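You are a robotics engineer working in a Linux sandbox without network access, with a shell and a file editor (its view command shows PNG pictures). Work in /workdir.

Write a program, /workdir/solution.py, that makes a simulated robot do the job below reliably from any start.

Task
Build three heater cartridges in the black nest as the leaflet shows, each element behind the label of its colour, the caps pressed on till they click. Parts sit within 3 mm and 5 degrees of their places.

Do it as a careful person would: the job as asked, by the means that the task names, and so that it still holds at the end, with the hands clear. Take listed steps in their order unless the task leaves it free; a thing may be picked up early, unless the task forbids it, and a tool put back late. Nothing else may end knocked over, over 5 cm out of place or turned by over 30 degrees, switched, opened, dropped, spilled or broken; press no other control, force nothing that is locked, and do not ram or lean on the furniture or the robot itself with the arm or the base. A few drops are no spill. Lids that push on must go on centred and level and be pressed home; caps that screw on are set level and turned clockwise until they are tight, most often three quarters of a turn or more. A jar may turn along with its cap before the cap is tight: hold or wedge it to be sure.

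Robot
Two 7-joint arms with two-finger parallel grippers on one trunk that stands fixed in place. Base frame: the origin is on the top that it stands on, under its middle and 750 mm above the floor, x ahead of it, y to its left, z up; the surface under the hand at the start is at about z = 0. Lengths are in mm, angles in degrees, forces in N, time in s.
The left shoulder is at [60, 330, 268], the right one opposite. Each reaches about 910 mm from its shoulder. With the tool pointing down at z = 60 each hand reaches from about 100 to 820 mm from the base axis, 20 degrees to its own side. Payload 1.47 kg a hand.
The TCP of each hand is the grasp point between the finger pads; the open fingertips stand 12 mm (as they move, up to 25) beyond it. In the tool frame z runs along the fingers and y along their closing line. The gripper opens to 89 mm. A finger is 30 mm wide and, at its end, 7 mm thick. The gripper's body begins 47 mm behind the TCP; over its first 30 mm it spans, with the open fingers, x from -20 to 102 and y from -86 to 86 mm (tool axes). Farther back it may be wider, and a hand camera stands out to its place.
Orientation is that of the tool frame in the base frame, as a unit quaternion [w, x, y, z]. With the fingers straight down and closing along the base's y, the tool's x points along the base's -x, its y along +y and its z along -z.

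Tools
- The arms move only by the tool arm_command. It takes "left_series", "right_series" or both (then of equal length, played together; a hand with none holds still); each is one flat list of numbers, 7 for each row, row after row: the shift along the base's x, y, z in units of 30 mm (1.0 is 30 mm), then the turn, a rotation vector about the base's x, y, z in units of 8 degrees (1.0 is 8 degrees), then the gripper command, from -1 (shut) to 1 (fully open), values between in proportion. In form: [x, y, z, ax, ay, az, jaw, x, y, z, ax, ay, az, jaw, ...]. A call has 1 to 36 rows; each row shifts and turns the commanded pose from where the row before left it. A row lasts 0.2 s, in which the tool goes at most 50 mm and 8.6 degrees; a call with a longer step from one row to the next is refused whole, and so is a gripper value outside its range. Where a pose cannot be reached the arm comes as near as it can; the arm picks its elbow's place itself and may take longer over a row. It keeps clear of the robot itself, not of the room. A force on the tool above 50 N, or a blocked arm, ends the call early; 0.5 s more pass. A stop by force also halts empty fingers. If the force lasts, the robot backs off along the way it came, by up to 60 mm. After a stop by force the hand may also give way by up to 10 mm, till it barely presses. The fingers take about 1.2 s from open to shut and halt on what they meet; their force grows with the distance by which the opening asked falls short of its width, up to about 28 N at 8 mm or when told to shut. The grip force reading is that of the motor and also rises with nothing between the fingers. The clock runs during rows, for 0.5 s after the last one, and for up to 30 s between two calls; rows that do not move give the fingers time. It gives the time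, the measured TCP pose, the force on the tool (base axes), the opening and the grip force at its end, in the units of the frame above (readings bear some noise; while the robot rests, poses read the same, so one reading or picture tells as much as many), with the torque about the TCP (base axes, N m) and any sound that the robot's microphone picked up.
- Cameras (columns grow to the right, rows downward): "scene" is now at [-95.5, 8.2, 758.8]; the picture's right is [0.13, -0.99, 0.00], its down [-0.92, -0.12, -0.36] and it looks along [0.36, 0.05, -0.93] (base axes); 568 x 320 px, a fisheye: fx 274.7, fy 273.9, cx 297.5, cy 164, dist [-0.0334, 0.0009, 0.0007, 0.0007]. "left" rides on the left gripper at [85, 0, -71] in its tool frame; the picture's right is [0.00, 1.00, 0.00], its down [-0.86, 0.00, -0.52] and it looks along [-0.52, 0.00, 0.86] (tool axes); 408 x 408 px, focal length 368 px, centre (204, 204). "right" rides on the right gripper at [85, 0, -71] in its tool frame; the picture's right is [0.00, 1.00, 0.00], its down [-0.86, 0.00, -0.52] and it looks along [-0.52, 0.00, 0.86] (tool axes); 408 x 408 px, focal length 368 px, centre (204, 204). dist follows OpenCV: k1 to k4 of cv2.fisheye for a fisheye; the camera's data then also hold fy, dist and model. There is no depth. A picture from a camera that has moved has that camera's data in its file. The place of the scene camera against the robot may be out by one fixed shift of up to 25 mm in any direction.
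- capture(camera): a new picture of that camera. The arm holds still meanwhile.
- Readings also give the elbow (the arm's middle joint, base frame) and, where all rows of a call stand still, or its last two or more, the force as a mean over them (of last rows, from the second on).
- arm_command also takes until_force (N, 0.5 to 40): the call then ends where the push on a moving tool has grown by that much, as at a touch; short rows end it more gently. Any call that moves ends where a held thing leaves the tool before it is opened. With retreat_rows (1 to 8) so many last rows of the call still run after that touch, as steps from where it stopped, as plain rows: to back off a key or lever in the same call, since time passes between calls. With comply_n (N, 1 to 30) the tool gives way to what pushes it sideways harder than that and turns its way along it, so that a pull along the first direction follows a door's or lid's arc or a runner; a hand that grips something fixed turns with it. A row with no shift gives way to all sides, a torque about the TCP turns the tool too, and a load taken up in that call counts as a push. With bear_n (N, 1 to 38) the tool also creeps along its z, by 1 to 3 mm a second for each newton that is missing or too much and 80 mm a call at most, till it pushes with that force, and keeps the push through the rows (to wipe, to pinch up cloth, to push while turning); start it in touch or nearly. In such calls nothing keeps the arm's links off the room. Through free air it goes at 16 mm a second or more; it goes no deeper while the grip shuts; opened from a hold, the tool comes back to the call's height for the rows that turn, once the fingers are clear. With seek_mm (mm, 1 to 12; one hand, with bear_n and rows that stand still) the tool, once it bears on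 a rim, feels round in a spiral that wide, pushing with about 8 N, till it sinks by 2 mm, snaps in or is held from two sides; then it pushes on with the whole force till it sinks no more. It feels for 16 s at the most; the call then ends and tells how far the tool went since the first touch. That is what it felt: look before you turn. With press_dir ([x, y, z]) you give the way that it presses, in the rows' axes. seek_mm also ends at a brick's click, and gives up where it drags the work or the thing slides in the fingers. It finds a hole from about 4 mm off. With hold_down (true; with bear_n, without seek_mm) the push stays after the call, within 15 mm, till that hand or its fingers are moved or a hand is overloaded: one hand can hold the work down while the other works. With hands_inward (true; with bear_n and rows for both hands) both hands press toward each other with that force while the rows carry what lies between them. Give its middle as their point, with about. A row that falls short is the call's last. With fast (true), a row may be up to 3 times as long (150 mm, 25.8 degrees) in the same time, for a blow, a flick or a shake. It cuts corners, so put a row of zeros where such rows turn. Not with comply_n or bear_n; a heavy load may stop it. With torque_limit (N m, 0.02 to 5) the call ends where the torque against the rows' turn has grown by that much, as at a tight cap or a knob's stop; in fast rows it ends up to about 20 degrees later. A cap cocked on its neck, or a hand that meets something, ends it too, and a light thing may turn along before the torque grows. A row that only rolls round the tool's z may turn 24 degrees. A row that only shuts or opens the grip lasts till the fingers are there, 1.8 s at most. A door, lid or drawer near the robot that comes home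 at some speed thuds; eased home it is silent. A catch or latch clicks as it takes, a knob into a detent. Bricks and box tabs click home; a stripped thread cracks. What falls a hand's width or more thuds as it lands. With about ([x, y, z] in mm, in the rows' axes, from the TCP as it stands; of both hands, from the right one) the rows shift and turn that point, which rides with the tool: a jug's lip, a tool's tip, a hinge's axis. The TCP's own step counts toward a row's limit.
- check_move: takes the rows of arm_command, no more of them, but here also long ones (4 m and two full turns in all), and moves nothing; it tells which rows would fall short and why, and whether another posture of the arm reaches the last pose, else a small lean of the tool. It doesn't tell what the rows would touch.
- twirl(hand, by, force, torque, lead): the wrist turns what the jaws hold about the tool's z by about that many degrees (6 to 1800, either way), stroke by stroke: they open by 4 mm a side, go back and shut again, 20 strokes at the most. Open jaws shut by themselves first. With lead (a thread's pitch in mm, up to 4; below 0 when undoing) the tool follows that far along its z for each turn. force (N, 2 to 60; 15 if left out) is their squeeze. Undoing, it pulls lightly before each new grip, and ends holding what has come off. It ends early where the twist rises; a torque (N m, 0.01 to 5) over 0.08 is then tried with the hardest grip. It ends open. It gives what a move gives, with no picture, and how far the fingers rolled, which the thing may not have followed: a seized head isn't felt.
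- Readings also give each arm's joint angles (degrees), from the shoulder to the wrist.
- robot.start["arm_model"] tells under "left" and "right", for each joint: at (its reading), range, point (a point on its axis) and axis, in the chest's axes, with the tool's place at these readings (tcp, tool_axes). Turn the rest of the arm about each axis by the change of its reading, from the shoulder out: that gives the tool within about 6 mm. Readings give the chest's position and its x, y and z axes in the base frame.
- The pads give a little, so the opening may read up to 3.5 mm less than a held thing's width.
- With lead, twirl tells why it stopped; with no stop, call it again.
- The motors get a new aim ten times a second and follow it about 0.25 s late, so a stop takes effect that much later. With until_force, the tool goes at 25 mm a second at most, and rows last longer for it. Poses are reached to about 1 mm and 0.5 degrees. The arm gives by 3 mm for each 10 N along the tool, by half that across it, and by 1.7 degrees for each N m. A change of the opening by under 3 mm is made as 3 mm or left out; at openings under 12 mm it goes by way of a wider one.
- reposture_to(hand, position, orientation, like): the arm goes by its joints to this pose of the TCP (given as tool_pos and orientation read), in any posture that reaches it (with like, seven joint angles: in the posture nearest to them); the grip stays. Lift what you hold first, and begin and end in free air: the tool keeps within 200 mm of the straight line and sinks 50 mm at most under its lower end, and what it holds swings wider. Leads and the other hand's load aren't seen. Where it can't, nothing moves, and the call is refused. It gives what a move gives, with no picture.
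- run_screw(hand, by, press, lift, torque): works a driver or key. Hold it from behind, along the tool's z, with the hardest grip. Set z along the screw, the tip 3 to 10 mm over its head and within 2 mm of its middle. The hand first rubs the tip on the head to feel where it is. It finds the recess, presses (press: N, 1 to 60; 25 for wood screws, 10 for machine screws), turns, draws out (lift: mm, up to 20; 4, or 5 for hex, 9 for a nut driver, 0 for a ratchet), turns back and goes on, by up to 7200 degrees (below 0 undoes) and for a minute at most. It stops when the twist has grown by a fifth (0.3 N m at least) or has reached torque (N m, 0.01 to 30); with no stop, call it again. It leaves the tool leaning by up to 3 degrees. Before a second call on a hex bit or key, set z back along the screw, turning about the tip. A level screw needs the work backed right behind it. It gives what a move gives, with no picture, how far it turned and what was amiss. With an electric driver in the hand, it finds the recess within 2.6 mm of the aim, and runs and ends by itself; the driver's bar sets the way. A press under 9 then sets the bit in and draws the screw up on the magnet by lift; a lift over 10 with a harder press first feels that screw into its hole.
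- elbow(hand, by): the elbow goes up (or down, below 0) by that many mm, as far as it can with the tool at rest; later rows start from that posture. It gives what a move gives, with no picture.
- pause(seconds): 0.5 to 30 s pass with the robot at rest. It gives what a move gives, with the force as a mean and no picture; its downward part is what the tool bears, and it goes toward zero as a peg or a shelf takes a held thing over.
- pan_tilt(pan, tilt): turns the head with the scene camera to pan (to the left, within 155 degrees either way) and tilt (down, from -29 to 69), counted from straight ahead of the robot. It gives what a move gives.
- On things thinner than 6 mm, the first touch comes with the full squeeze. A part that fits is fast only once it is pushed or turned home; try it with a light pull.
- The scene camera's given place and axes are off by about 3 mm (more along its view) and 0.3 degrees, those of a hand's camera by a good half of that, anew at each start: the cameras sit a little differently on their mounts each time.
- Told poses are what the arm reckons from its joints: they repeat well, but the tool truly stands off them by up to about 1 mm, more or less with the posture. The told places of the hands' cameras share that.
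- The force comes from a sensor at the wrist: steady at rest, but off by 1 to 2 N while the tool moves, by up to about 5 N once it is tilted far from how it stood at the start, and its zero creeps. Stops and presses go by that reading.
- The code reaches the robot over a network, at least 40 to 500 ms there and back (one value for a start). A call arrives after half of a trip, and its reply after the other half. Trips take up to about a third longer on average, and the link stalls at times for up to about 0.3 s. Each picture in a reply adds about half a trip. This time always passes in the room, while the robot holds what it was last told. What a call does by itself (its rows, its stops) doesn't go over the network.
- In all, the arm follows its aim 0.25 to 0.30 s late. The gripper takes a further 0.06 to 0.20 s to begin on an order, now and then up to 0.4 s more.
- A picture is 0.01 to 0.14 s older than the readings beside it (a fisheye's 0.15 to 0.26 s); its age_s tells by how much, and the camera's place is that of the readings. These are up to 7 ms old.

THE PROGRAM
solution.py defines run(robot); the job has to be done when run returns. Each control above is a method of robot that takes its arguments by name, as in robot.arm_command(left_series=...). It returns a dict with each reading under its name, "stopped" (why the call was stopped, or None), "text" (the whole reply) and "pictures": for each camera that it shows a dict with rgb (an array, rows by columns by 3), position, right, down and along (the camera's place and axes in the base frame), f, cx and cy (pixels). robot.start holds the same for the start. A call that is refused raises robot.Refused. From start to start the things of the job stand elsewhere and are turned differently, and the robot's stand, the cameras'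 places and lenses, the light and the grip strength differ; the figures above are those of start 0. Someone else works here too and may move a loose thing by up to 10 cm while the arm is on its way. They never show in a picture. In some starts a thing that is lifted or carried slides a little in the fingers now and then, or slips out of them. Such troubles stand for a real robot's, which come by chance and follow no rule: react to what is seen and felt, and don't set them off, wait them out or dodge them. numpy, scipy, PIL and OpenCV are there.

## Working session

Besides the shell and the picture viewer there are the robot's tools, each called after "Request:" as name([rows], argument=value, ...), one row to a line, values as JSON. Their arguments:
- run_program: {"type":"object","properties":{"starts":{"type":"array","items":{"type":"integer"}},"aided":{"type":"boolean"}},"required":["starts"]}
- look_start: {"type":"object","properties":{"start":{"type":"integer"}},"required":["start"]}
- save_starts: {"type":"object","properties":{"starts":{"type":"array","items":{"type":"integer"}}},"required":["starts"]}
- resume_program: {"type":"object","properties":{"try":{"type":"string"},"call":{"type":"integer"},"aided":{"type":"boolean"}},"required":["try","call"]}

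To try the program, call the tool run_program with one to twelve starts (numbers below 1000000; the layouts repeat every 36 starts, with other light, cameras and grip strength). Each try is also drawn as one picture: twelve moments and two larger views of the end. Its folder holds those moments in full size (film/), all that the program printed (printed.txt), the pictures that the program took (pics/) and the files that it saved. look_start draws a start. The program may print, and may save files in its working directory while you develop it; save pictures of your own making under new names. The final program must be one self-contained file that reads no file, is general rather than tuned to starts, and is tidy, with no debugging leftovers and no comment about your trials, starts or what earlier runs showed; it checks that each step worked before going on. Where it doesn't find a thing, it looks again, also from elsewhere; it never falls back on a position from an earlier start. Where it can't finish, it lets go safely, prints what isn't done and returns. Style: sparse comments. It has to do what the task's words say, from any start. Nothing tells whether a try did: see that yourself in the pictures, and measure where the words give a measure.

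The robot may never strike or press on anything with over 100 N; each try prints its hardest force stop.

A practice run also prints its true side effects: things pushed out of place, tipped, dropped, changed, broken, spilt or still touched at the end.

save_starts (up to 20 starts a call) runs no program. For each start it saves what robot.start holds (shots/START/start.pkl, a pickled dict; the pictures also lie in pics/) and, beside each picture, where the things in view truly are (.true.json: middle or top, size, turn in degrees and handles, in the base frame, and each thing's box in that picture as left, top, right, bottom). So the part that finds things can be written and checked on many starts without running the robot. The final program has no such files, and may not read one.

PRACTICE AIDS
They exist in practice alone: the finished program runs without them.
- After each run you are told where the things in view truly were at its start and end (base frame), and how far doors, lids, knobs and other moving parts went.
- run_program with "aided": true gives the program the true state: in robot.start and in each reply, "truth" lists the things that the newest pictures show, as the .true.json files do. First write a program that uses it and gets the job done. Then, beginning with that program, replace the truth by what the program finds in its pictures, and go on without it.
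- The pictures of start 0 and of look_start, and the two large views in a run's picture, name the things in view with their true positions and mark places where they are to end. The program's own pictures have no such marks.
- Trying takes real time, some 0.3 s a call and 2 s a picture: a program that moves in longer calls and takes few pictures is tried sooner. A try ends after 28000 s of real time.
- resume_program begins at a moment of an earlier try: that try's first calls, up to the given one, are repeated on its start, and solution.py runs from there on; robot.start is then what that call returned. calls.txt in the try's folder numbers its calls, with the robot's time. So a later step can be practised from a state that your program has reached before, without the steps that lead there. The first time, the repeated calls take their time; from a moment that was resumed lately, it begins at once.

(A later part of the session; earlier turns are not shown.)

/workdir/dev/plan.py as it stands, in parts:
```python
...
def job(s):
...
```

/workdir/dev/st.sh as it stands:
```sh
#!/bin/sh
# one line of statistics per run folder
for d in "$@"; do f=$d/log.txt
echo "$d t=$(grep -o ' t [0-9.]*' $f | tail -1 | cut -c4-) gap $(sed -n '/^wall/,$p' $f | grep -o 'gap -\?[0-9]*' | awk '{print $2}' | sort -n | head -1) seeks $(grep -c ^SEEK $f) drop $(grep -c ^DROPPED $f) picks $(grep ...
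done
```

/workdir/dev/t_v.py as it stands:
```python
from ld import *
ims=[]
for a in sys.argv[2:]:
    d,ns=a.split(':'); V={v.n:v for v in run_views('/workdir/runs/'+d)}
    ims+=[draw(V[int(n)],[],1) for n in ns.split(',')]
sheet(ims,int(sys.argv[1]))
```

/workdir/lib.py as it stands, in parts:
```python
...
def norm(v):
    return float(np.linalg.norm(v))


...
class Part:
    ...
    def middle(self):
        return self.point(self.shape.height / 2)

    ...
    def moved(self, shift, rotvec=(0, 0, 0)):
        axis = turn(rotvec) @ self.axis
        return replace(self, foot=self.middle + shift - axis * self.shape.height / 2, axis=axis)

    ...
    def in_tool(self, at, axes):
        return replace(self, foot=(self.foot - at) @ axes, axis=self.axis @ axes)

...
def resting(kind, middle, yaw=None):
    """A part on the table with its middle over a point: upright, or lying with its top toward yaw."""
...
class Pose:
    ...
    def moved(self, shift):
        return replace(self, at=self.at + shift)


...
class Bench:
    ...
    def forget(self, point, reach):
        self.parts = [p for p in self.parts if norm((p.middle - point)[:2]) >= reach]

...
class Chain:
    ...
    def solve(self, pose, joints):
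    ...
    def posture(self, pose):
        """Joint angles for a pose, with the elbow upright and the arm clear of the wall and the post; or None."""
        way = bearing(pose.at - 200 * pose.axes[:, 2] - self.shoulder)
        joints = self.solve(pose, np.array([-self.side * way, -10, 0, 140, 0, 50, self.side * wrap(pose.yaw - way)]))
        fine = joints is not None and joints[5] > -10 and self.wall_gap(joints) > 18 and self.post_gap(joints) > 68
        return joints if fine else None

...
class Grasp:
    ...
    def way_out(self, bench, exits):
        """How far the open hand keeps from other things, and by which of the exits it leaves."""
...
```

Request:
run_program(starts=[33,6,105,120,137,140,139,147,164,169,182,201], aided=true)

```text
start 33: the program ran to its end; ended at 528 s after 268 calls; force stops 0; side effects: none; picture: runs/022_start33/film.png
truly, at the start (base frame, mm): cartridge barrel middle [390.0, 101.0, 26.0], turned -126.0 degrees; red heater element middle [327.0, 380.0, 33.0], turned -105.0 degrees; wick tube middle [202.0, 239.0, 20.0], turned -8.0 degrees; silicone seal middle [427.0, -55.0, 4.0], turned 78.0 degrees; cartridge barrel middle [471.0, 198.0, 26.0], turned 4.0 degrees; yellow heater element middle [347.0, 277.0, 33.0], turned -109.0 degrees; wick tube middle [343.0, -247.0, 20.0], turned 69.0 degrees; silicone seal middle [139.0, -280.0, 4.0], turned -16.0 degrees; cartridge barrel middle [242.0, -16.0, 26.0], turned 151.0 degrees; blue heater element middle [289.0, 308.0, 33.0], turned 17.0 degrees; wick tube middle [214.0, 106.0, 20.0], turned -42.0 degrees; silicone seal middle [421.0, 27.0, 4.0], turned -45.0 degrees; end cap middle [94.0, -157.0, 8.0], turned -83.0 degrees; end cap middle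 [233.0, -108.0, 8.0], turned -113.0 degrees; end cap middle [403.0, -217.0, 8.0], turned -96.0 degrees; leaflet middle [621.0, 36.0, 133.0], turned -89.0 degrees
truly, at the end (base frame, mm): cartridge barrel middle [297.0, 120.0, 32.0], turned -131.0 degrees; red heater element middle [298.0, 181.0, 43.0], turned -138.0 degrees; wick tube middle [296.0, 120.0, 35.0], turned -55.0 degrees; silicone seal middle [296.0, 120.0, 59.0], turned 82.0 degrees; cartridge barrel middle [297.0, 57.0, 32.0], turned -12.0 degrees; yellow heater element middle [296.0, 120.0, 43.0], turned -140.0 degrees; wick tube middle [297.0, 57.0, 35.0], turned 103.0 degrees; silicone seal middle [139.0, -280.0, 4.0], turned -16.0 degrees; cartridge barrel middle [297.0, 182.0, 32.0], turned -177.0 degrees; blue heater element middle [297.0, 57.0, 43.0], turned -19.0 degrees; silicone seal middle [298.0, 181.0, 59.0], turned -37.0 degrees; end cap middle [94.0, -157.0, 8.0], turned -83.0 degrees; end cap middle [233.0, -108.0, 8.0], turned -113.0 degrees; end cap middle [403.0, -217.0, 8.0], turned -96.0 degrees; stock carton middle [647.0, -400.0, 50.0], turned -87.0 degrees
Stopped: the seal is out of reach
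Not done: still to be fitted are 1 x seal, 3 x cap

start 6: the program ran to its end; ended at 615 s after 379 calls; force stops 0; side effects: none; picture: runs/022_start6/film.png
truly, at the start (base frame, mm): cartridge barrel middle [391.0, 103.0, 26.0], turned -71.0 degrees; red heater element middle [429.0, 353.0, 33.0], turned -56.0 degrees; wick tube middle [431.0, 8.0, 20.0], turned 106.0 degrees; silicone seal middle [197.0, 40.0, 4.0], turned -178.0 degrees; yellow heater element middle [270.0, 321.0, 33.0], turned -71.0 degrees; wick tube middle [150.0, -54.0, 20.0], turned 1.0 degrees; silicone seal middle [409.0, 178.0, 4.0], turned 173.0 degrees; cartridge barrel middle [349.0, 255.0, 26.0], turned 146.0 degrees; blue heater element middle [214.0, 281.0, 33.0], turned -6.0 degrees; wick tube middle [449.0, -62.0, 20.0], turned -115.0 degrees; silicone seal middle [376.0, -10.0, 4.0], turned -93.0 degrees; end cap middle [117.0, -128.0, 8.0], turned -77.0 degrees; end cap middle [220.0, -188.0, 8.0], turned -110.0 degrees; end cap middle [350.0, -148.0, 8.0], turned 98.0 degrees; leaflet middle [619.0, -55.0, 133.0], turned -94.0 degrees
truly, at the end (base frame, mm): cartridge barrel middle [297.0, 70.0, 32.0], turned -84.0 degrees; red heater element middle [298.0, 132.0, 43.0], turned -88.0 degrees; silicone seal middle [298.0, 132.0, 59.0], turned -153.0 degrees; yellow heater element middle [298.0, 71.0, 43.0], turned -88.0 degrees; wick tube middle [298.0, 132.0, 35.0], turned 32.0 degrees; silicone seal middle [298.0, 71.0, 59.0], turned 147.0 degrees; cartridge barrel middle [297.0, 132.0, 32.0], turned 124.0 degrees; end cap middle [297.0, 70.0, 59.0], turned -88.0 degrees; end cap middle [297.0, 132.0, 59.0], turned -78.0 degrees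; end cap middle [297.0, 9.0, 59.0], turned 122.0 degrees; stock carton middle [647.0, -450.0, 50.0], turned -87.0 degrees
All three cartridges are built.

start 105: the program ran to its end; ended at 789 s after 381 calls; force stops 0; side effects: none; picture: runs/022_start105/film.png
truly, at the start (base frame, mm): cartridge barrel middle [390.0, 101.0, 26.0], turned -126.0 degrees; red heater element middle [327.0, 380.0, 33.0], turned -105.0 degrees; wick tube middle [202.0, 239.0, 20.0], turned -8.0 degrees; silicone seal middle [427.0, -55.0, 4.0], turned 78.0 degrees; cartridge barrel middle [471.0, 198.0, 26.0], turned 4.0 degrees; yellow heater element middle [347.0, 277.0, 33.0], turned -109.0 degrees; wick tube middle [343.0, -247.0, 20.0], turned 69.0 degrees; silicone seal middle [139.0, -280.0, 4.0], turned -16.0 degrees; cartridge barrel middle [242.0, -16.0, 26.0], turned 151.0 degrees; blue heater element middle [289.0, 308.0, 33.0], turned 17.0 degrees; wick tube middle [214.0, 106.0, 20.0], turned -42.0 degrees; silicone seal middle [421.0, 27.0, 4.0], turned -45.0 degrees; end cap middle [94.0, -157.0, 8.0], turned -83.0 degrees; end cap middle [233.0, -108.0, 8.0], turned -113.0 degrees; end cap middle [403.0, -217.0, 8.0], turned -96.0 degrees; leaflet middle [621.0, 36.0, 133.0], turned -89.0 degrees
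truly, at the end (base frame, mm): cartridge barrel middle [297.0, 120.0, 32.0], turned -133.0 degrees; red heater element middle [297.0, 181.0, 43.0], turned -132.0 degrees; wick tube middle [297.0, 120.0, 35.0], turned -50.0 degrees; silicone seal middle [297.0, 120.0, 59.0], turned 85.0 degrees; cartridge barrel middle [297.0, 58.0, 32.0], turned 3.0 degrees; yellow heater element middle [297.0, 121.0, 43.0], turned -143.0 degrees; wick tube middle [298.0, 59.0, 35.0], turned 126.0 degrees; cartridge barrel middle [297.0, 181.0, 32.0], turned -171.0 degrees; blue heater element middle [297.0, 59.0, 43.0], turned 0.0 degrees; silicone seal middle [297.0, 181.0, 59.0], turned -39.0 degrees; end cap middle [297.0, 181.0, 59.0], turned -102.0 degrees; end cap middle [297.0, 58.0, 59.0], turned -107.0 degrees; end cap middle [297.0, 120.0, 59.0], turned -41.0 degrees; stock carton middle [647.0, -400.0, 50.0], turned -87.0 degrees
All three cartridges are built.

start 120: the program ran to its end; ended at 698 s after 404 calls; force stops 0; side effects: none; picture: runs/022_start120/film.png
truly, at the start (base frame, mm): cartridge barrel middle [204.0, 269.0, 26.0], turned 146.0 degrees; red heater element middle [377.0, 257.0, 33.0], turned 39.0 degrees; wick tube middle [395.0, -3.0, 20.0], turned 150.0 degrees; silicone seal middle [67.0, -149.0, 4.0], turned 54.0 degrees; cartridge barrel middle [385.0, 190.0, 26.0], turned -7.0 degrees; yellow heater element middle [395.0, 425.0, 33.0], turned -120.0 degrees; wick tube middle [443.0, -184.0, 20.0], turned -148.0 degrees; silicone seal middle [235.0, -291.0, 4.0], turned 18.0 degrees; cartridge barrel middle [444.0, 105.0, 26.0], turned -72.0 degrees; blue heater element middle [193.0, 376.0, 33.0],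 turned 129.0 degrees; wick tube middle [181.0, 132.0, 20.0], turned 24.0 degrees; silicone seal middle [304.0, -188.0, 4.0], turned 30.0 degrees; end cap middle [232.0, -162.0, 8.0], turned -91.0 degrees; end cap middle [187.0, -70.0, 8.0], turned -39.0 degrees; end cap middle [369.0, -190.0, 8.0], turned -68.0 degrees; leaflet middle [621.0, 21.0, 133.0], turned -88.0 degrees
truly, at the end (base frame, mm): red heater element middle [297.0, 183.0, 43.0], turned 16.0 degrees; silicone seal middle [297.0, 183.0, 59.0], turned 63.0 degrees; cartridge barrel middle [297.0, 182.0, 32.0], turned -16.0 degrees; yellow heater element middle [298.0, 120.0, 43.0], turned -172.0 degrees; silicone seal middle [297.0, 120.0, 59.0], turned 69.0 degrees; cartridge barrel middle [297.0, 120.0, 32.0], turned -55.0 degrees; wick tube middle [298.0, 183.0, 35.0], turned 47.0 degrees; end cap middle [297.0, 182.0, 59.0], turned -52.0 degrees; end cap middle [297.0, 58.0, 59.0], turned -43.0 degrees; end cap middle [297.0, 120.0, 59.0], turned -39.0 degrees; stock carton middle [647.0, -400.0, 50.0], turned -87.0 degrees
All three cartridges are built.

start 137: the program ran to its end; ended at 667 s after 392 calls; force stops 0; side effects: none; picture: runs/022_start137/film.png
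truly, at the start (base frame, mm): cartridge barrel middle [447.0, 131.0, 26.0], turned -14.0 degrees; red heater element middle [237.0, 286.0, 33.0], turned 124.0 degrees; wick tube middle [404.0, -252.0, 20.0], turned -112.0 degrees; silicone seal middle [514.0, -242.0, 4.0], turned 1.0 degrees; cartridge barrel middle [184.0, 102.0, 26.0], turned -167.0 degrees; yellow heater element middle [422.0, 259.0, 33.0], turned -114.0 degrees; wick tube middle [182.0, -196.0, 20.0], turned -52.0 degrees; silicone seal middle [186.0, -150.0, 4.0], turned 1.0 degrees; cartridge barrel middle [158.0, 411.0, 26.0], turned -37.0 degrees; blue heater element middle [147.0, 226.0, 33.0], turned 16.0 degrees; wick tube middle [403.0, -33.0, 20.0], turned 160.0 degrees; silicone seal middle [386.0, 71.0, 4.0], turned 81.0 degrees; end cap middle [197.0, -260.0, 8.0], turned -66.0 degrees; end cap middle [276.0, -285.0, 8.0], turned -67.0 degrees; end cap middle [244.0, -127.0, 8.0], turned -130.0 degrees; leaflet middle [594.0, 53.0, 133.0], turned -87.0 degrees
truly, at the end (base frame, mm): cartridge barrel middle [297.0, 70.0, 32.0], turned -33.0 degrees; red heater element middle [297.0, 133.0, 43.0], turned 107.0 degrees; wick tube middle [298.0, 8.0, 35.0], turned -77.0 degrees; cartridge barrel middle [297.0, 132.0, 32.0], turned -143.0 degrees; yellow heater element middle [298.0, 70.0, 43.0], turned -146.0 degrees; wick tube middle [298.0, 70.0, 35.0], turned -29.0 degrees; silicone seal middle [298.0, 70.0, 59.0], turned 32.0 degrees; cartridge barrel middle [297.0, 8.0, 32.0], turned -128.0 degrees; silicone seal middle [297.0, 133.0, 59.0], turned 80.0 degrees; end cap middle [297.0, 132.0, 59.0], turned -31.0 degrees; end cap middle [297.0, 8.0, 59.0], turned -24.0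 degrees; end cap middle [297.0, 70.0, 59.0], turned -119.0 degrees; stock carton middle [647.0, -450.0, 50.0], turned -87.0 degrees
All three cartridges are built.

start 140: the program ran to its end; ended at 600 s after 378 calls; force stops 0; side effects: none; picture: runs/022_start140/film.png
truly, at the start (base frame, mm): cartridge barrel middle [374.0, 264.0, 26.0], turned 35.0 degrees; red heater element middle [405.0, 339.0, 33.0], turned -121.0 degrees; wick tube middle [348.0, 85.0, 20.0], turned -68.0 degrees; silicone seal middle [469.0, 109.0, 4.0], turned 47.0 degrees; yellow heater element middle [307.0, 359.0, 33.0], turned -48.0 degrees; wick tube middle [126.0, 42.0, 20.0], turned 74.0 degrees; silicone seal middle [459.0, 52.0, 4.0], turned -179.0 degrees; cartridge barrel middle [523.0, 333.0, 26.0], turned 80.0 degrees; blue heater element middle [177.0, 317.0, 33.0], turned -133.0 degrees; wick tube middle [187.0, 10.0, 20.0], turned -12.0 degrees; silicone seal middle [564.0, -198.0, 4.0], turned -87.0 degrees; end cap middle [148.0, -190.0, 8.0], turned 178.0 degrees; end cap middle [275.0, -160.0, 8.0], turned -165.0 degrees; end cap middle [291.0, -72.0, 8.0], turned -124.0 degrees; leaflet middle [613.0, 75.0, 133.0], turned -86.0 degrees
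truly, at the end (base frame, mm): cartridge barrel middle [297.0, 182.0, 32.0], turned 16.0 degrees; red heater element middle [297.0, 182.0, 43.0], turned -151.0 degrees; wick tube middle [298.0, 58.0, 35.0], turned -80.0 degrees; silicone seal middle [297.0, 182.0, 59.0], turned 90.0 degrees; cartridge barrel middle [297.0, 58.0, 32.0], turned 1.0 degrees; yellow heater element middle [297.0, 121.0, 43.0], turned -85.0 degrees; wick tube middle [297.0, 121.0, 35.0], turned 126.0 degrees; silicone seal middle [297.0, 121.0, 59.0], turned -158.0 degrees; cartridge barrel middle [297.0, 120.0, 32.0], turned 38.0 degrees; blue heater element middle [297.0, 58.0, 43.0], turned -171.0 degrees; end cap middle [297.0, 182.0, 59.0], turned -177.0 degrees; end cap middle [297.0, 58.0, 59.0], turned -145.0 degrees; end cap middle [297.0, 120.0, 59.0], turned -109.0 degrees; stock carton middle [647.0, -400.0, 50.0], turned -87.0 degrees
All three cartridges are built.

start 139: the program ran to its end; ended at 652 s after 407 calls; force stops 0; side effects: none; picture: runs/022_start139/film.png
truly, at the start (base frame, mm): cartridge barrel middle [87.0, 116.0, 26.0], turned 75.0 degrees; wick tube middle [307.0, -287.0, 20.0], turned 12.0 degrees; silicone seal middle [70.0, -58.0, 4.0], turned -118.0 degrees; yellow heater element middle [313.0, 358.0, 33.0], turned -35.0 degrees; wick tube middle [312.0, -26.0, 20.0], turned -76.0 degrees; silicone seal middle [80.0, 57.0, 4.0], turned 145.0 degrees; cartridge barrel middle [253.0, 470.0, 26.0], turned 4.0 degrees; blue heater element middle [259.0, 274.0, 33.0], turned -89.0 degrees; wick tube middle [224.0, -80.0, 20.0], turned -177.0 degrees; silicone seal middle [432.0, 110.0, 4.0], turned 37.0 degrees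; end cap middle [149.0, -246.0, 8.0], turned -104.0 degrees; end cap middle [237.0, -132.0, 8.0], turned 169.0 degrees; end cap middle [264.0, -204.0, 8.0], turned -75.0 degrees; leaflet middle [579.0, 79.0, 133.0], turned -89.0 degrees; stock carton middle [597.0, -400.0, 50.0], turned -87.0 degrees
truly, at the end (base frame, mm): cartridge barrel middle [247.0, 121.0, 32.0], turned 109.0 degrees; red heater element middle [247.0, 181.0, 43.0], turned 61.0 degrees; silicone seal middle [247.0, 121.0, 59.0], turned -78.0 degrees; yellow heater element middle [248.0, 120.0, 43.0], turned -87.0 degrees; silicone seal middle [247.0, 181.0, 59.0], turned -179.0 degrees; cartridge barrel middle [247.0, 181.0, 32.0], turned -71.0 degrees; wick tube middle [247.0, 121.0, 35.0], turned -176.0 degrees; end cap middle [247.0, 121.0, 59.0], turned -79.0 degrees; end cap middle [247.0, 181.0, 59.0], turned -160.0 degrees; end cap middle [247.0, 59.0, 59.0], turned -57.0 degrees; stock carton middle [597.0, -400.0, 50.0], turned -87.0 degrees
All three cartridges are built.

start 147: the program ran to its end; ended at 743 s after 388 calls; force stops 0; side effects: none; picture: runs/022_start147/film.png
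truly, at the start (base frame, mm): cartridge barrel middle [271.0, 149.0, 26.0], turned 72.0 degrees; red heater element middle [199.0, 116.0, 33.0], turned -43.0 degrees; wick tube middle [426.0, -457.0, 20.0], turned 12.0 degrees; silicone seal middle [243.0, -268.0, 4.0], turned 21.0 degrees; cartridge barrel middle [336.0, 154.0, 26.0], turned 101.0 degrees; yellow heater element middle [454.0, 134.0, 33.0], turned -72.0 degrees; wick tube middle [450.0, -59.0, 20.0], turned 165.0 degrees; silicone seal middle [421.0, -312.0, 4.0], turned -45.0 degrees; cartridge barrel middle [199.0, -67.0, 26.0], turned -63.0 degrees; blue heater element middle [121.0, 186.0, 33.0], turned -83.0 degrees; wick tube middle [179.0, -264.0, 20.0], turned -141.0 degrees; silicone seal middle [337.0, -210.0, 4.0], turned 47.0 degrees; end cap middle [236.0, -387.0, 8.0], turned -127.0 degrees; end cap middle [414.0, -256.0, 8.0], turned -91.0 degrees; end cap middle [337.0, -352.0, 8.0], turned -92.0 degrees; leaflet middle [615.0, -78.0, 133.0], turned -93.0 degrees
truly, at the end (base frame, mm): cartridge barrel middle [297.0, 32.0, 32.0], turned 69.0 degrees; cartridge barrel middle [297.0, -30.0, 32.0], turned 77.0 degrees; cartridge barrel middle [297.0, -92.0, 32.0], turned -51.0 degrees; blue heater element middle [297.0, -92.0, 43.0], turned -76.0 degrees; end cap middle [297.0, 32.0, 59.0], turned -52.0 degrees; end cap middle [297.0, -30.0, 59.0], turned -82.0 degrees; end cap middle [297.0, -92.0, 59.0], turned -45.0 degrees; stock carton middle [647.0, -550.0, 50.0], turned -87.0 degrees
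All three cartridges are built.

start 164: the program ran to its end; ended at 678 s after 384 calls; force stops 0; side effects: none; picture: runs/022_start164/film.png
truly, at the start (base frame, mm): cartridge barrel middle [373.0, 108.0, 26.0], turned -8.0 degrees; red heater element middle [396.0, 209.0, 33.0], turned 123.0 degrees; wick tube middle [435.0, -107.0, 20.0], turned 141.0 degrees; silicone seal middle [157.0, -33.0, 4.0], turned -50.0 degrees; cartridge barrel middle [307.0, 426.0, 26.0], turned 180.0 degrees; yellow heater element middle [312.0, 168.0, 33.0], turned 44.0 degrees; wick tube middle [244.0, 82.0, 20.0], turned -100.0 degrees; cartridge barrel middle [74.0, 123.0, 26.0], turned -171.0 degrees; blue heater element middle [328.0, 353.0, 33.0], turned -166.0 degrees; wick tube middle [185.0, -225.0, 20.0], turned 73.0 degrees; silicone seal middle [311.0, -396.0, 4.0], turned -41.0 degrees; end cap middle [162.0, -295.0, 8.0], turned 4.0 degrees; end cap middle [435.0, -221.0, 8.0], turned -109.0 degrees; end cap middle [346.0, -167.0, 8.0], turned -54.0 degrees; leaflet middle [587.0, 26.0, 133.0], turned -85.0 degrees
truly, at the end (base frame, mm): cartridge barrel middle [297.0, 20.0, 32.0], turned -23.0 degrees; red heater element middle [296.0, 82.0, 43.0], turned 95.0 degrees; cartridge barrel middle [297.0, 82.0, 32.0], turned 112.0 degrees; yellow heater element middle [297.0, 20.0, 43.0], turned 40.0 degrees; wick tube middle [297.0, 82.0, 35.0], turned -83.0 degrees; silicone seal middle [297.0, 82.0, 59.0], turned 75.0 degrees; wick tube middle [297.0, 20.0, 35.0], turned 94.0 degrees; end cap middle [297.0, 82.0, 59.0], turned 46.0 degrees; end cap middle [297.0, 20.0, 59.0], turned -53.0 degrees; end cap middle [297.0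, -42.0, 59.0], turned -33.0 degrees; stock carton middle [647.0, -500.0, 50.0], turned -87.0 degrees
All three cartridges are built.

start 169: the program ran to its end; ended at 753 s after 417 calls; force stops 0; side effects: none; picture: runs/022_start169/film.png
truly, at the start (base frame, mm): cartridge barrel middle [341.0, 306.0, 26.0], turned -37.0 degrees; red heater element middle [237.0, 146.0, 33.0], turned -78.0 degrees; wick tube middle [31.0, -215.0, 20.0], turned 7.0 degrees; silicone seal middle [102.0, -128.0, 4.0], turned 87.0 degrees; cartridge barrel middle [408.0, 193.0, 26.0], turned -127.0 degrees; yellow heater element middle [327.0, 173.0, 33.0], turned -118.0 degrees; wick tube middle [344.0, -42.0, 20.0], turned 146.0 degrees; silicone seal middle [111.0, -2.0, 4.0], turned -96.0 degrees; cartridge barrel middle [203.0, 249.0, 26.0], turned -161.0 degrees; blue heater element middle [123.0, 143.0, 33.0], turned -45.0 degrees; wick tube middle [277.0, -202.0, 20.0], turned 44.0 degrees; silicone seal middle [406.0, -173.0, 4.0], turned -164.0 degrees; end cap middle [229.0, -266.0, 8.0], turned -64.0 degrees; end cap middle [245.0, -381.0, 8.0], turned 158.0 degrees; end cap middle [362.0, -356.0, 8.0], turned 55.0 degrees; leaflet middle [565.0, -8.0, 133.0], turned -91.0 degrees
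truly, at the end (base frame, mm): cartridge barrel middle [247.0, 32.0, 32.0], turned -90.0 degrees; red heater element middle [247.0, 32.0, 43.0], turned -100.0 degrees; wick tube middle [248.0, 32.0, 35.0], turned -42.0 degrees; silicone seal middle [247.0, -30.0, 59.0], turned 64.0 degrees; cartridge barrel middle [247.0, -30.0, 32.0], turned -168.0 degrees; yellow heater element middle [247.0, -30.0, 43.0], turned -139.0 degrees; wick tube middle [247.0, -29.0, 35.0], turned 162.0 degrees; silicone seal middle [247.0, 32.0, 59.0], turned -87.0 degrees; end cap middle [247.0, 32.0, 59.0], turned -21.0 degrees; end cap middle [247.0, -30.0, 59.0], turned -130.0 degrees; end cap middle [247.0, -92.0, 59.0], turned 112.0 degrees; stock carton middle [597.0, -550.0, 50.0], turned -87.0 degrees
All three cartridges are built.

start 182: the program ran to its end; ended at 806 s after 438 calls; force stops 0; side effects: wc wick0 is still touched; picture: runs/022_start182/film.png
truly, at the start (base frame, mm): cartridge barrel middle [399.0, 476.0, 26.0], turned 72.0 degrees; wick tube middle [341.0, -8.0, 20.0], turned -126.0 degrees; cartridge barrel middle [380.0, 200.0, 26.0], turned 41.0 degrees; yellow heater element middle [330.0, 271.0, 33.0], turned -120.0 degrees; wick tube middle [291.0, -153.0, 20.0], turned 11.0 degrees; silicone seal middle [216.0, 97.0, 4.0], turned 113.0 degrees; cartridge barrel middle [149.0, 122.0, 26.0], turned 36.0 degrees; wick tube middle [262.0, 282.0, 20.0], turned -180.0 degrees; silicone seal middle [429.0, 77.0, 4.0], turned 153.0 degrees; end cap middle [99.0, -105.0, 8.0], turned -94.0 degrees; end cap middle [347.0, -98.0, 8.0], turned -76.0 degrees; end cap middle [345.0, -226.0, 8.0], turned -132.0 degrees;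 leaflet middle [579.0, 48.0, 133.0], turned -87.0 degrees
truly, at the end (base frame, mm): cartridge barrel middle [298.0, 119.0, 32.0], turned 4.0 degrees; wick tube middle [349.0, -362.0, 292.0], turned -145.0 degrees; cartridge barrel middle [297.0, 58.0, 32.0], turned 6.0 degrees; silicone seal middle [216.0, 97.0, 4.0], turned 113.0 degrees; cartridge barrel middle [296.0, 182.0, 32.0], turned 71.0 degrees; end cap middle [99.0, -105.0, 8.0], turned -94.0 degrees; end cap middle [347.0, -98.0, 8.0], turned -76.0 degrees; end cap middle [345.0, -226.0, 8.0], turned -132.0 degrees; stock carton middle [647.0, -400.0, 50.0], turned -87.0 degrees
Stopped: a part was not found: wick
Not done: still to be fitted are 1 x wick, 3 x seal, 3 x cap

start 201: the program ran to its end; ended at 687 s after 435 calls; force stops 0; side effects: none; picture: runs/022_start201/film.png
truly, at the start (base frame, mm): cartridge barrel middle [333.0, 206.0, 26.0], turned 72.0 degrees; red heater element middle [137.0, 237.0, 33.0], turned -58.0 degrees; wick tube middle [410.0, -101.0, 20.0], turned -155.0 degrees; silicone seal middle [100.0, 54.0, 4.0], turned 79.0 degrees; cartridge barrel middle [-22.0, 150.0, 26.0], turned 53.0 degrees; yellow heater element middle [392.0, 273.0, 33.0], turned -88.0 degrees; wick tube middle [51.0, 95.0, 20.0], turned -3.0 degrees; blue heater element middle [204.0, 306.0, 33.0], turned 38.0 degrees; wick tube middle [113.0, -151.0, 20.0], turned 87.0 degrees; silicone seal middle [118.0, -65.0, 4.0], turned -39.0 degrees; end cap middle [63.0, -194.0, 8.0], turned -84.0 degrees; end cap middle [203.0, -118.0, 8.0], turned -101.0 degrees; end cap middle [305.0, -290.0, 8.0], turned 72.0 degrees; leaflet middle [552.0, 81.0, 133.0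], turned -86.0 degrees
truly, at the end (base frame, mm): cartridge barrel middle [247.0, 132.0, 32.0], turned 52.0 degrees; red heater element middle [248.0, 132.0, 43.0], turned -50.0 degrees; wick tube middle [247.0, 9.0, 35.0], turned -135.0 degrees; silicone seal middle [248.0, 133.0, 59.0], turned -6.0 degrees; cartridge barrel middle [247.0, 8.0, 32.0], turned 123.0 degrees; yellow heater element middle [247.0, 69.0, 43.0], turned -127.0 degrees; wick tube middle [247.0, 132.0, 35.0], turned 42.0 degrees; silicone seal middle [247.0, 69.0, 59.0], turned -37.0 degrees; cartridge barrel middle [247.0, 69.0, 32.0], turned 113.0 degrees; blue heater element middle [247.0, 8.0, 43.0], turned -17.0 degrees; silicone seal middle [248.0, 8.0, 59.0], turned -86.0 degrees; end cap middle [247.0, 132.0, 59.0], turned -151.0 degrees; end cap middle [247.0, 70.0, 59.0], turned -92.0 degrees; end cap middle [247.0, 8.0, 59.0], turned 124.0 degrees; stock carton middle [597.0, -450.0, 50.0], turned -87.0 degrees
All three cartridges are built.
```

```bash
cd /workdir; sh dev/st.sh runs/022_*; grep -A30 "^pick seal upright \[ *13[789]" runs/022_start33/log.txt | grep -v "^PIC\|^swing" | cut -c1-220 | head -16; echo; grep -A22 "^pick seal upright \[ *13[789]" runs/022_start105/log.txt | grep -v "^PIC\|^swing"| cut -c1-200 | head -14; echo; grep -n -B12 -A6 "DROPPED" runs/022_start182/log.txt | tail -22 | cut -c1-260
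```

```text
runs/022_start105 t=788.6 gap 25 seeks 8 drop 1 picks 18 aside 3 refused 0 noroute 0 looked 1 thud 0  
runs/022_start120 t=698.0 gap 16 seeks 6 drop 0 picks 20 aside 4 refused 0 noroute 0 looked 1 thud 0  
runs/022_start137 t=667.0 gap 23 seeks 4 drop 0 picks 19 aside 4 refused 0 noroute 0 looked 0 thud 0  
runs/022_start139 t=651.9 gap 21 seeks 5 drop 0 picks 20 aside 4 refused 0 noroute 0 looked 1 thud 0  
runs/022_start140 t=599.6 gap 29 seeks 5 drop 0 picks 18 aside 3 refused 0 noroute 0 looked 0 thud 0  
runs/022_start147 t=742.5 gap 110 seeks 5 drop 0 picks 19 aside 4 refused 0 noroute 0 looked 0 thud 0  
runs/022_start164 t=678.1 gap 72 seeks 7 drop 0 picks 18 aside 2 refused 0 noroute 0 looked 1 thud 0  
runs/022_start169 t=753.3 gap 86 seeks 3 drop 0 picks 21 aside 6 refused 0 noroute 0 looked 0 thud 0  
runs/022_start182 t=805.5 gap 23 seeks 7 drop 0 picks 11 aside 1 refused 0 noroute 0 looked 93 thud 0  TROUBLE a part was not found: wick
runs/022_start201 t=686.5 gap 24 seeks 4 drop 0 picks 22 aside 7 refused 0 noroute 0 looked 0 thud 0  
runs/022_start33 t=528.3 gap 36 seeks 6 drop 0 picks 14 aside 1 refused 0 noroute 0 looked 0 thud 0  TROUBLE the seal is out of reach
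runs/022_start6 t=614.5 gap 27 seeks 6 drop 0 picks 18 aside 3 refused 0 noroute 0 looked 0 thud 0  
pick seal upright [ 137.17 -280.58    0.  ] right 32.69 36 cost 114.82
left at [322.2 452.9 330. ] err [-0.63  0.44  0.  ] F [-0.8, -0.2, -0.1] w 19.2 0.1 t 517.0 gap 700 
right at [ 149.9 -272.6  106.5] err [-0.23 -0.34 -0.41] F [1.5, -0.4, 0.2] w 36.8 0.1 t 519.1 gap 43 
confirm seal [ 137.17 -280.58    0.  ] [ 137.99 -280.47    0.  ] upright 0.98
check right hand would fall short: row 2, 3, 4 (row 2: the arm would meet the robot's body; short by 16.0 mm and 0.0 degrees; another posture of the arm reaches the last pose)
check right hand would fall short: row 5 (row 5: the arm would meet the robot's body; short by 14.0 mm and 0.0 degrees; another posture of the arm reaches the last pose)
pick seal upright [ 137.99 -280.47    0.  ] right 32.47 36 cost 106.29
right at [ 151.4 -272.2  106.5] err [ 0.42  0.   -0.41] F [1.4, -0.6, 0.3] w 36.8 0.1 t 522.3 gap 44 
confirm seal [ 137.99 -280.47    0.  ] [ 138.14 -280.36    0.  ] upright 0.97
check right hand would fall short: row 2, 3, 4 (row 2: the arm would meet the robot's body; short by 16.0 mm and 0.0 degrees; another posture of the arm reaches the last pose)
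check right hand would fall short: row 5 (row 5: the arm would meet the robot's body; short by 13.0 mm and 0.0 degrees; another posture of the arm reaches the last pose)
TROUBLE the seal is out of reach
right at [ 151.2 -272.3  125.3] err [ 0.22 -0.1   0.3 ] F [1.2, -0.5, 0.1] w 60.8 0.0 t 526.1 gap 36 
right at [ 347.6 -370.4  330.4] err [0.42 0.06 0.4 ] F [0.5, 0.0, -0.3] w 60.8 0.0 t 528.3 gap 85 
real 1535.21

pick seal upright [ 139.22 -279.61    0.  ] right 32.43 36 cost 105.71
left at [322.7 452.7 330.6] err [-0.03  0.14  0.6 ] F [-0.1, 0.1, 0.1] w 19.2 0.0 t 537.1 gap 695 
right at [ 151.9 -271.   106.7] err [-0.31  0.35 -0.21] F [-0.9, -0.6, 0.7] w 36.3 0.0 t 539.1 gap 40 
confirm seal [ 139.22 -279.61    0.  ] [ 139.46 -280.      0.  ] upright 0.97
check right hand would fall short: row 2, 3, 4 (row 2: the arm would meet the robot's body; short by 15.0 mm and 0.0 degrees; another posture of the arm reaches the last pose)
right at [ 190.1 -247.8  107.1] err [-0.34 -0.19  0.19] F [-1.1, -0.9, 1.1] w 60.3 0.1 t 543.0 gap 69 
right at [ 143.  -277.7   30.6] err [-0.45 -0.24  0.31] F [-0.8, -0.2, 1.2] w 60.3 0.1 t 547.8 gap 84 
right at [ 143.2 -277.7   30.8] err [-0.25 -0.24  0.51] F [-0.7, -0.4, 1.8] w 22.5 14.7 t 549.8 gap 83 
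held [14.22  0.   27.59] [-0.59  0.   -0.81] seen [-0.12 -0.07  0.  ] 0.62
right at [ 143.1 -277.6   31.8] err [-49.97 -31.66 -79.39] F [-1.3, -0.7, 0.8] w 22.5 14.3 t 551.7 gap 82 right hand out of reach, approached as far as the arm can: row 1 (row 1: the arm would meet th
aside Pose(at=array([ 285.39, -225.99,   30.69]), yaw=69.0, lean=35.925914966464944) upright [ 283.72 -230.35    4.  ]
right at [ 285.  -226.8  130.6] err [-0.39 -0.81 -0.09] F [-0.6, -0.1, 1.4] w 22.5 14.6 t 555.1 gap 102 
right at [ 284.9 -226.5   71.8] err [-0.49 -0.51 16.11] F [-0.7, 0.0, 1.1] w 18.9 0.1 t 558.3 gap 127 stopped in row 4 (right hand): the held thing left the tool; the commanded pose is now the measure
DROPPED seal [ 283.16 -230.85   45.11]
```

```bash
cd /workdir; tail -c 0 /dev/null; grep -n "^pick wick\|^STOP wick\|^SEEK wick\|^SEATED? wick\|^TOUCH\|^aside" runs/022_start182/log.txt | cut -c1-170 | tail; cd dev; cat > t_y.py <<'EOF'
from plan import *
j=job(33); b=j.bench; arm=j.arms[1]; print(arm.chain.limits.tolist())
p=lib.resting('seal',np.array([138,-280.4,0])); b.forget(p.middle,20)
for lean in (18,21,24,27,30,33,36):
  for play,shift in ((18,0),(18,3),(36,0),(36,-3)):
    g=lib.Grasp(arm,p,32.4,lean,play,shift); po=g.pose
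    J=arm.chain.solve(po,np.array([32,-10,0,140,0,50,0.])); J2=arm.chain.posture(po.moved(100*lib.UP))
    print(lean,play,shift,'r',round(lib.norm(po.at[:2]-(60,-330)),1),'catch',g.catches,'room',round(g.way_out(b,g.exits)[0],1),J if J is None else J.round(),J2 is not None,p.in_tool(po.at,po.axes).middle.round(1))
EOF
python3 t_y.py
```

```text
313:SEEK wick [-2.03  1.29 57.78] tips 85.92
315:SEEK wick [-3.33  3.71 51.68] tips 79.82
319:SEATED? wick barrel [  0.3   -0.47 -18.  ] 0.56 stem 0.46 0.0 across 0.0 filled 0.27
322:TOUCH 99.83
563:pick wick upright [261.54 281.53   0.  ] left -13.5 3 cost 49.4
584:STOP wick [ 1.23 -1.09 76.02] tips 104.11
586:SEEK wick [ 0.13  0.01 55.92] tips 84.03
589:STOP wick [ 0.19 -0.18 54.52] tips 82.63
591:SEEK wick [ 0.07 -0.33 30.11] tips 58.23
595:SEATED? wick barrel [ -1.01   0.44 -18.  ] 0.71 stem 0.71 1.0 across 0.08 filled 0.84
[[-175.0, 175.0], [-116.0, 118.0], [-175.0, 175.0], [-3.0, 181.0], [-175.0, 175.0], [-95.0, 178.0], [-175.0, 175.0]]
18 18 0 r 90.2 catch True room -1.0 None False [10.1 -0.  23.7]
18 18 3 r 93.2 catch True room -1.0 None False [ 7.2  0.  24.6]
18 36 0 r 90.2 catch True room -1.0 None False [10.1 -0.  23.7]
18 36 -3 r 87.2 catch True room -1.0 None False [12.9  0.  22.8]
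21 18 0 r 91.4 catch True room -1.0 None False [10.3 -0.  23.9]
21 18 3 r 94.4 catch True room 2.1 None False [ 7.5 -0.  25. ]
21 36 0 r 91.4 catch True room 1.3 None False [10.3 -0.  23.9]
21 36 -3 r 88.4 catch True room -1.0 None False [13.1 -0.  22.8]
24 18 0 r 92.6 catch True room -1.0 None False [10.5  0.  24. ]
24 18 3 r 95.6 catch True room 2.4 None False [ 7.7  0.  25.2]
24 36 0 r 92.6 catch True room 3.8 None False [10.5  0.  24. ]
24 36 -3 r 89.6 catch True room 1.0 None False [13.2  0.  22.8]
27 18 0 r 93.8 catch True room -1.0 None False [10.7 -0.  24.1]
27 18 3 r 96.8 catch True room 2.8 None False [ 8.1 -0.  25.5]
27 36 0 r 93.8 catch True room 4.3 None False [10.7 -0.  24.1]
27 36 -3 r 90.8 catch True room 1.5 None False [13.4 -0.  22.7]
30 18 0 r 95.0 catch True room 0.3 [ 32. -23.   0. 177.   0.  55.   0.] False [11.  -0.  24.1]
30 18 3 r 98.0 catch False room 3.2 [ 32. -22.   0. 177.   0.  55.   0.] False [ 8.4 -0.  25.6]
30 36 0 r 95.0 catch True room 4.8 [ 32. -23.   0. 177.   0.  55.   0.] False [11.  -0.  24.1]
30 36 -3 r 92.0 catch True room 2.1 [ 32. -23.   0. 178.   0.  56.   0.] False [13.6 -0.  22.6]
33 18 0 r 96.1 catch True room 0.8 [ 32. -18.   0. 175.   0.  56.   0.] False [11.3 -0.  24.1]
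33 18 3 r 99.1 catch False room 3.7 [ 32. -17.   0. 174.   0.  56.   0.] False [ 8.8 -0.  25.8]
33 36 0 r 96.1 catch True room 5.4 [ 32. -18.   0. 175.   0.  56.   0.] False [11.3 -0.  24.1]
33 36 -3 r 93.1 catch True room 2.6 [ 32. -18.   0. 175.   0.  56.   0.] False [13.8 -0.  22.5]
36 18 0 r 97.2 catch True room 1.3 [ 32. -13.   0. 172.   0.  57.   0.] True [11.6 -0.  24.1]
36 18 3 r 100.2 catch False room 4.2 [ 32. -13.   0. 171.   0.  57.   0.] True [ 9.2 -0.  25.8]
36 36 0 r 97.2 catch True room 6.0 [ 32. -13.   0. 172.   0.  57.   0.] True [11.6 -0.  24.1]
36 36 -3 r 94.2 catch True room 3.2 [ 32. -14.   0. 172.   0.  57.   0.] True [14.1 -0.  22.3]
```

```bash
cd /workdir; sed -n 288,330p runs/022_start182/log.txt | cut -c1-330; cd dev; python3 t_v.py 5 022_start182:$(awk 'NR>=288 && NR<=335 && /^PIC/{printf "%s%s",s,$2; s=","}' ../runs/022_start182/log.txt)
```

```text
right at [354.9 -51.3 125.7] err [-0.19 -0.31  0.7 ] F [-0.1, -0.7, -0.6] w 36.7 0.0 t 300.4 gap 120 
PIC 52 right
mouth cap upright 0.83 1.02
confirm wick [340.5   -8.42   0.  ] [340.48  -8.84   0.  ] upright 0.89
right at [340.6  -8.9 125.1] err [ 0.12 -0.06  0.1 ] F [0.1, -0.6, 0.1] w 42.9 0.1 t 302.9 gap 141 
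right at [340.1  -9.1  53.2] err [-0.38 -0.26  0.14] F [0.3, -0.2, -0.1] w 42.9 0.0 t 306.5 gap 175 
right at [340.1  -9.2  53.2] err [-0.38 -0.36  0.14] F [0.2, -0.3, 0.8] w 20.0 4.8 t 308.0 gap 175 
PIC 53 right
held [ 0.42  0.   53.32] [-0. -0. -1.] seen [-0.79  0.39  0.  ] 0.79
right at [340.   -8.9 153.1] err [-0.48 -0.06  0.04] F [0.2, -0.3, -0.1] w 20.0 4.9 t 310.1 gap 130 
swing [ 59.   9.   0. 119.  -0.  52. -63.] [-2.  0.  1. -0. -0.  0. -0.]
right at [313.9  92.5 153.8] err [ 0.62 -0.82  0.48] F [0.2, -0.7, -0.3] w 20.0 4.5 t 312.1 gap 194 
PIC 54 right
in hand [0.05 0.02 0.  ] 0.86 0.79 w 20.0
aim [ 0.3  -0.59] [-0.99  0.65]
right at [296.6 118.1 137.2] err [-0.01 -0.68 -0.12] F [0.5, -0.4, 0.0] w 20.0 4.3 t 313.8 gap 216 
right at [296.2 118.8 137.4] err [-0.41  0.02  0.08] F [0.3, -0.5, 0.0] w 20.0 4.6 t 315.6 gap 217 
right at [296.9 119.2 126.1] err [0.29 0.42 6.78] F [0.6, -0.2, 0.3] w 20.0 4.7 t 317.6 gap 221 stopped in row 7 (right hand): the force on the tool changed by as much as was asked; the commanded pose now lies on the row's line, as far along as t
STOP wick [ 0.06  0.33 72.78] tips 100.92
right at [296.1 119.2 119.8] err [-0.8  0.  -6.3] F [0.1, 0.1, 0.1] w 19.6 3.6 t 327.0 gap 223 the right tool went since the first touch: [-0.7, -0.7, -6.1] | stopped in row 6 (right hand): it sank and bears again, or is held from two sides; the commanded pose is now the measured one
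SEEK wick [-0.27  0.32 66.48] tips 94.62
right at [297.8 117.9 120.1] err [ 0.2  -0.23  0.3 ] F [0.4, -0.7, 0.4] w 19.6 3.7 t 328.1 gap 222 
right at [297.9 118.8 118.5] err [ 0.3   0.67 39.18] F [-0.1, -0.2, 0.2] w 19.6 4.2 t 329.4 gap 223 stopped in row 3 (right hand): the force on the tool changed by as much as was asked; the commanded pose now lies on the row's line, as far along as t
STOP wick [ 0.54  0.57 65.18] tips 93.32
right at [295.8 119.5 111.1] err [-2.1  0.7 -7.4] F [0.4, -0.2, 0.7] w 19.6 3.2 t 338.8 gap 226 the right tool went since the first touch: [-2.5, 0.8, -6.1] | stopped in row 6 (right hand): it sank and bears again, or is held from two sides; the commanded pose is now the measured one
SEEK wick [-2.03  1.29 57.78] tips 85.92
right at [294.2 121.6 105. ] err [-1.6  2.1 -6.1] F [0.6, -0.3, 0.8] w 19.6 3.6 t 345.8 gap 229 the right tool went since the first touch: [-1.7, 1.3, -5.9] | stopped in row 6 (right hand): it sank and bears again, or is held from two sides; the commanded pose is now the measured one
SEEK wick [-3.33  3.71 51.68] tips 79.82
right at [294.2 121.5 104.9] err [ 0.  -0.1 -0.1] F [0.2, -0.5, -0.1] w 36.3 0.0 t 347.0 gap 229 
right at [293.9 121.8 125.1] err [-0.3  0.2  0.1] F [-0.3, -0.4, -0.5] w 36.3 0.1 t 347.9 gap 221 
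PIC 55 right
SEATED? wick barrel [  0.3   -0.47 -18.  ] 0.56 stem 0.46 0.0 across 0.0 filled 0.27
right at [297.1 119.3 125.4] err [-0.01  0.28  0.4 ] F [0.3, -0.5, 0.6] w 21.6 4.7 t 349.8 gap 220 
right at [297.  119.2 125. ] err [-0.11  0.18 27.81] F [0.2, -0.1, -0.3] w 20.9 6.0 t 350.9 gap 219 stopped in row 1 (right hand): the force on the tool changed by as much as was asked; the commanded pose now lies on the row's line, as far along as t
TOUCH 99.83
right at [297.3 121.1 124.1] err [ 0.3  1.9 -0.9] F [-0.3, -0.3, 5.8] w 22.9 10.6 t 352.8 gap 221 
swing [ 57.  13.  -0. 100.  -0.  67.  57.] [ 2. -0. -2.  0.  0. -0. -0.]
right at [357.1 119.8 229.7] err [ 0.44  0.05 -0.3 ] F [0.3, -0.3, -0.5] w 20.0 3.4 t 356.1 gap 206 
PIC 56 right
mouth barrel lying 0.54 1.0
looked at [296.66 119.75  24.  ] [] MISSING ['wick']
swing [ -8. -37.   0. 133.  -0.  84.  56.] [-0.  0.  0. -0.  0.  0. -0.]
right at [ 346.9 -370.9  330.3] err [-0.38 -0.44  0.3 ] F [0.6, -0.3, -0.1] w 20.0 3.1 t 359.0 gap 80 
```

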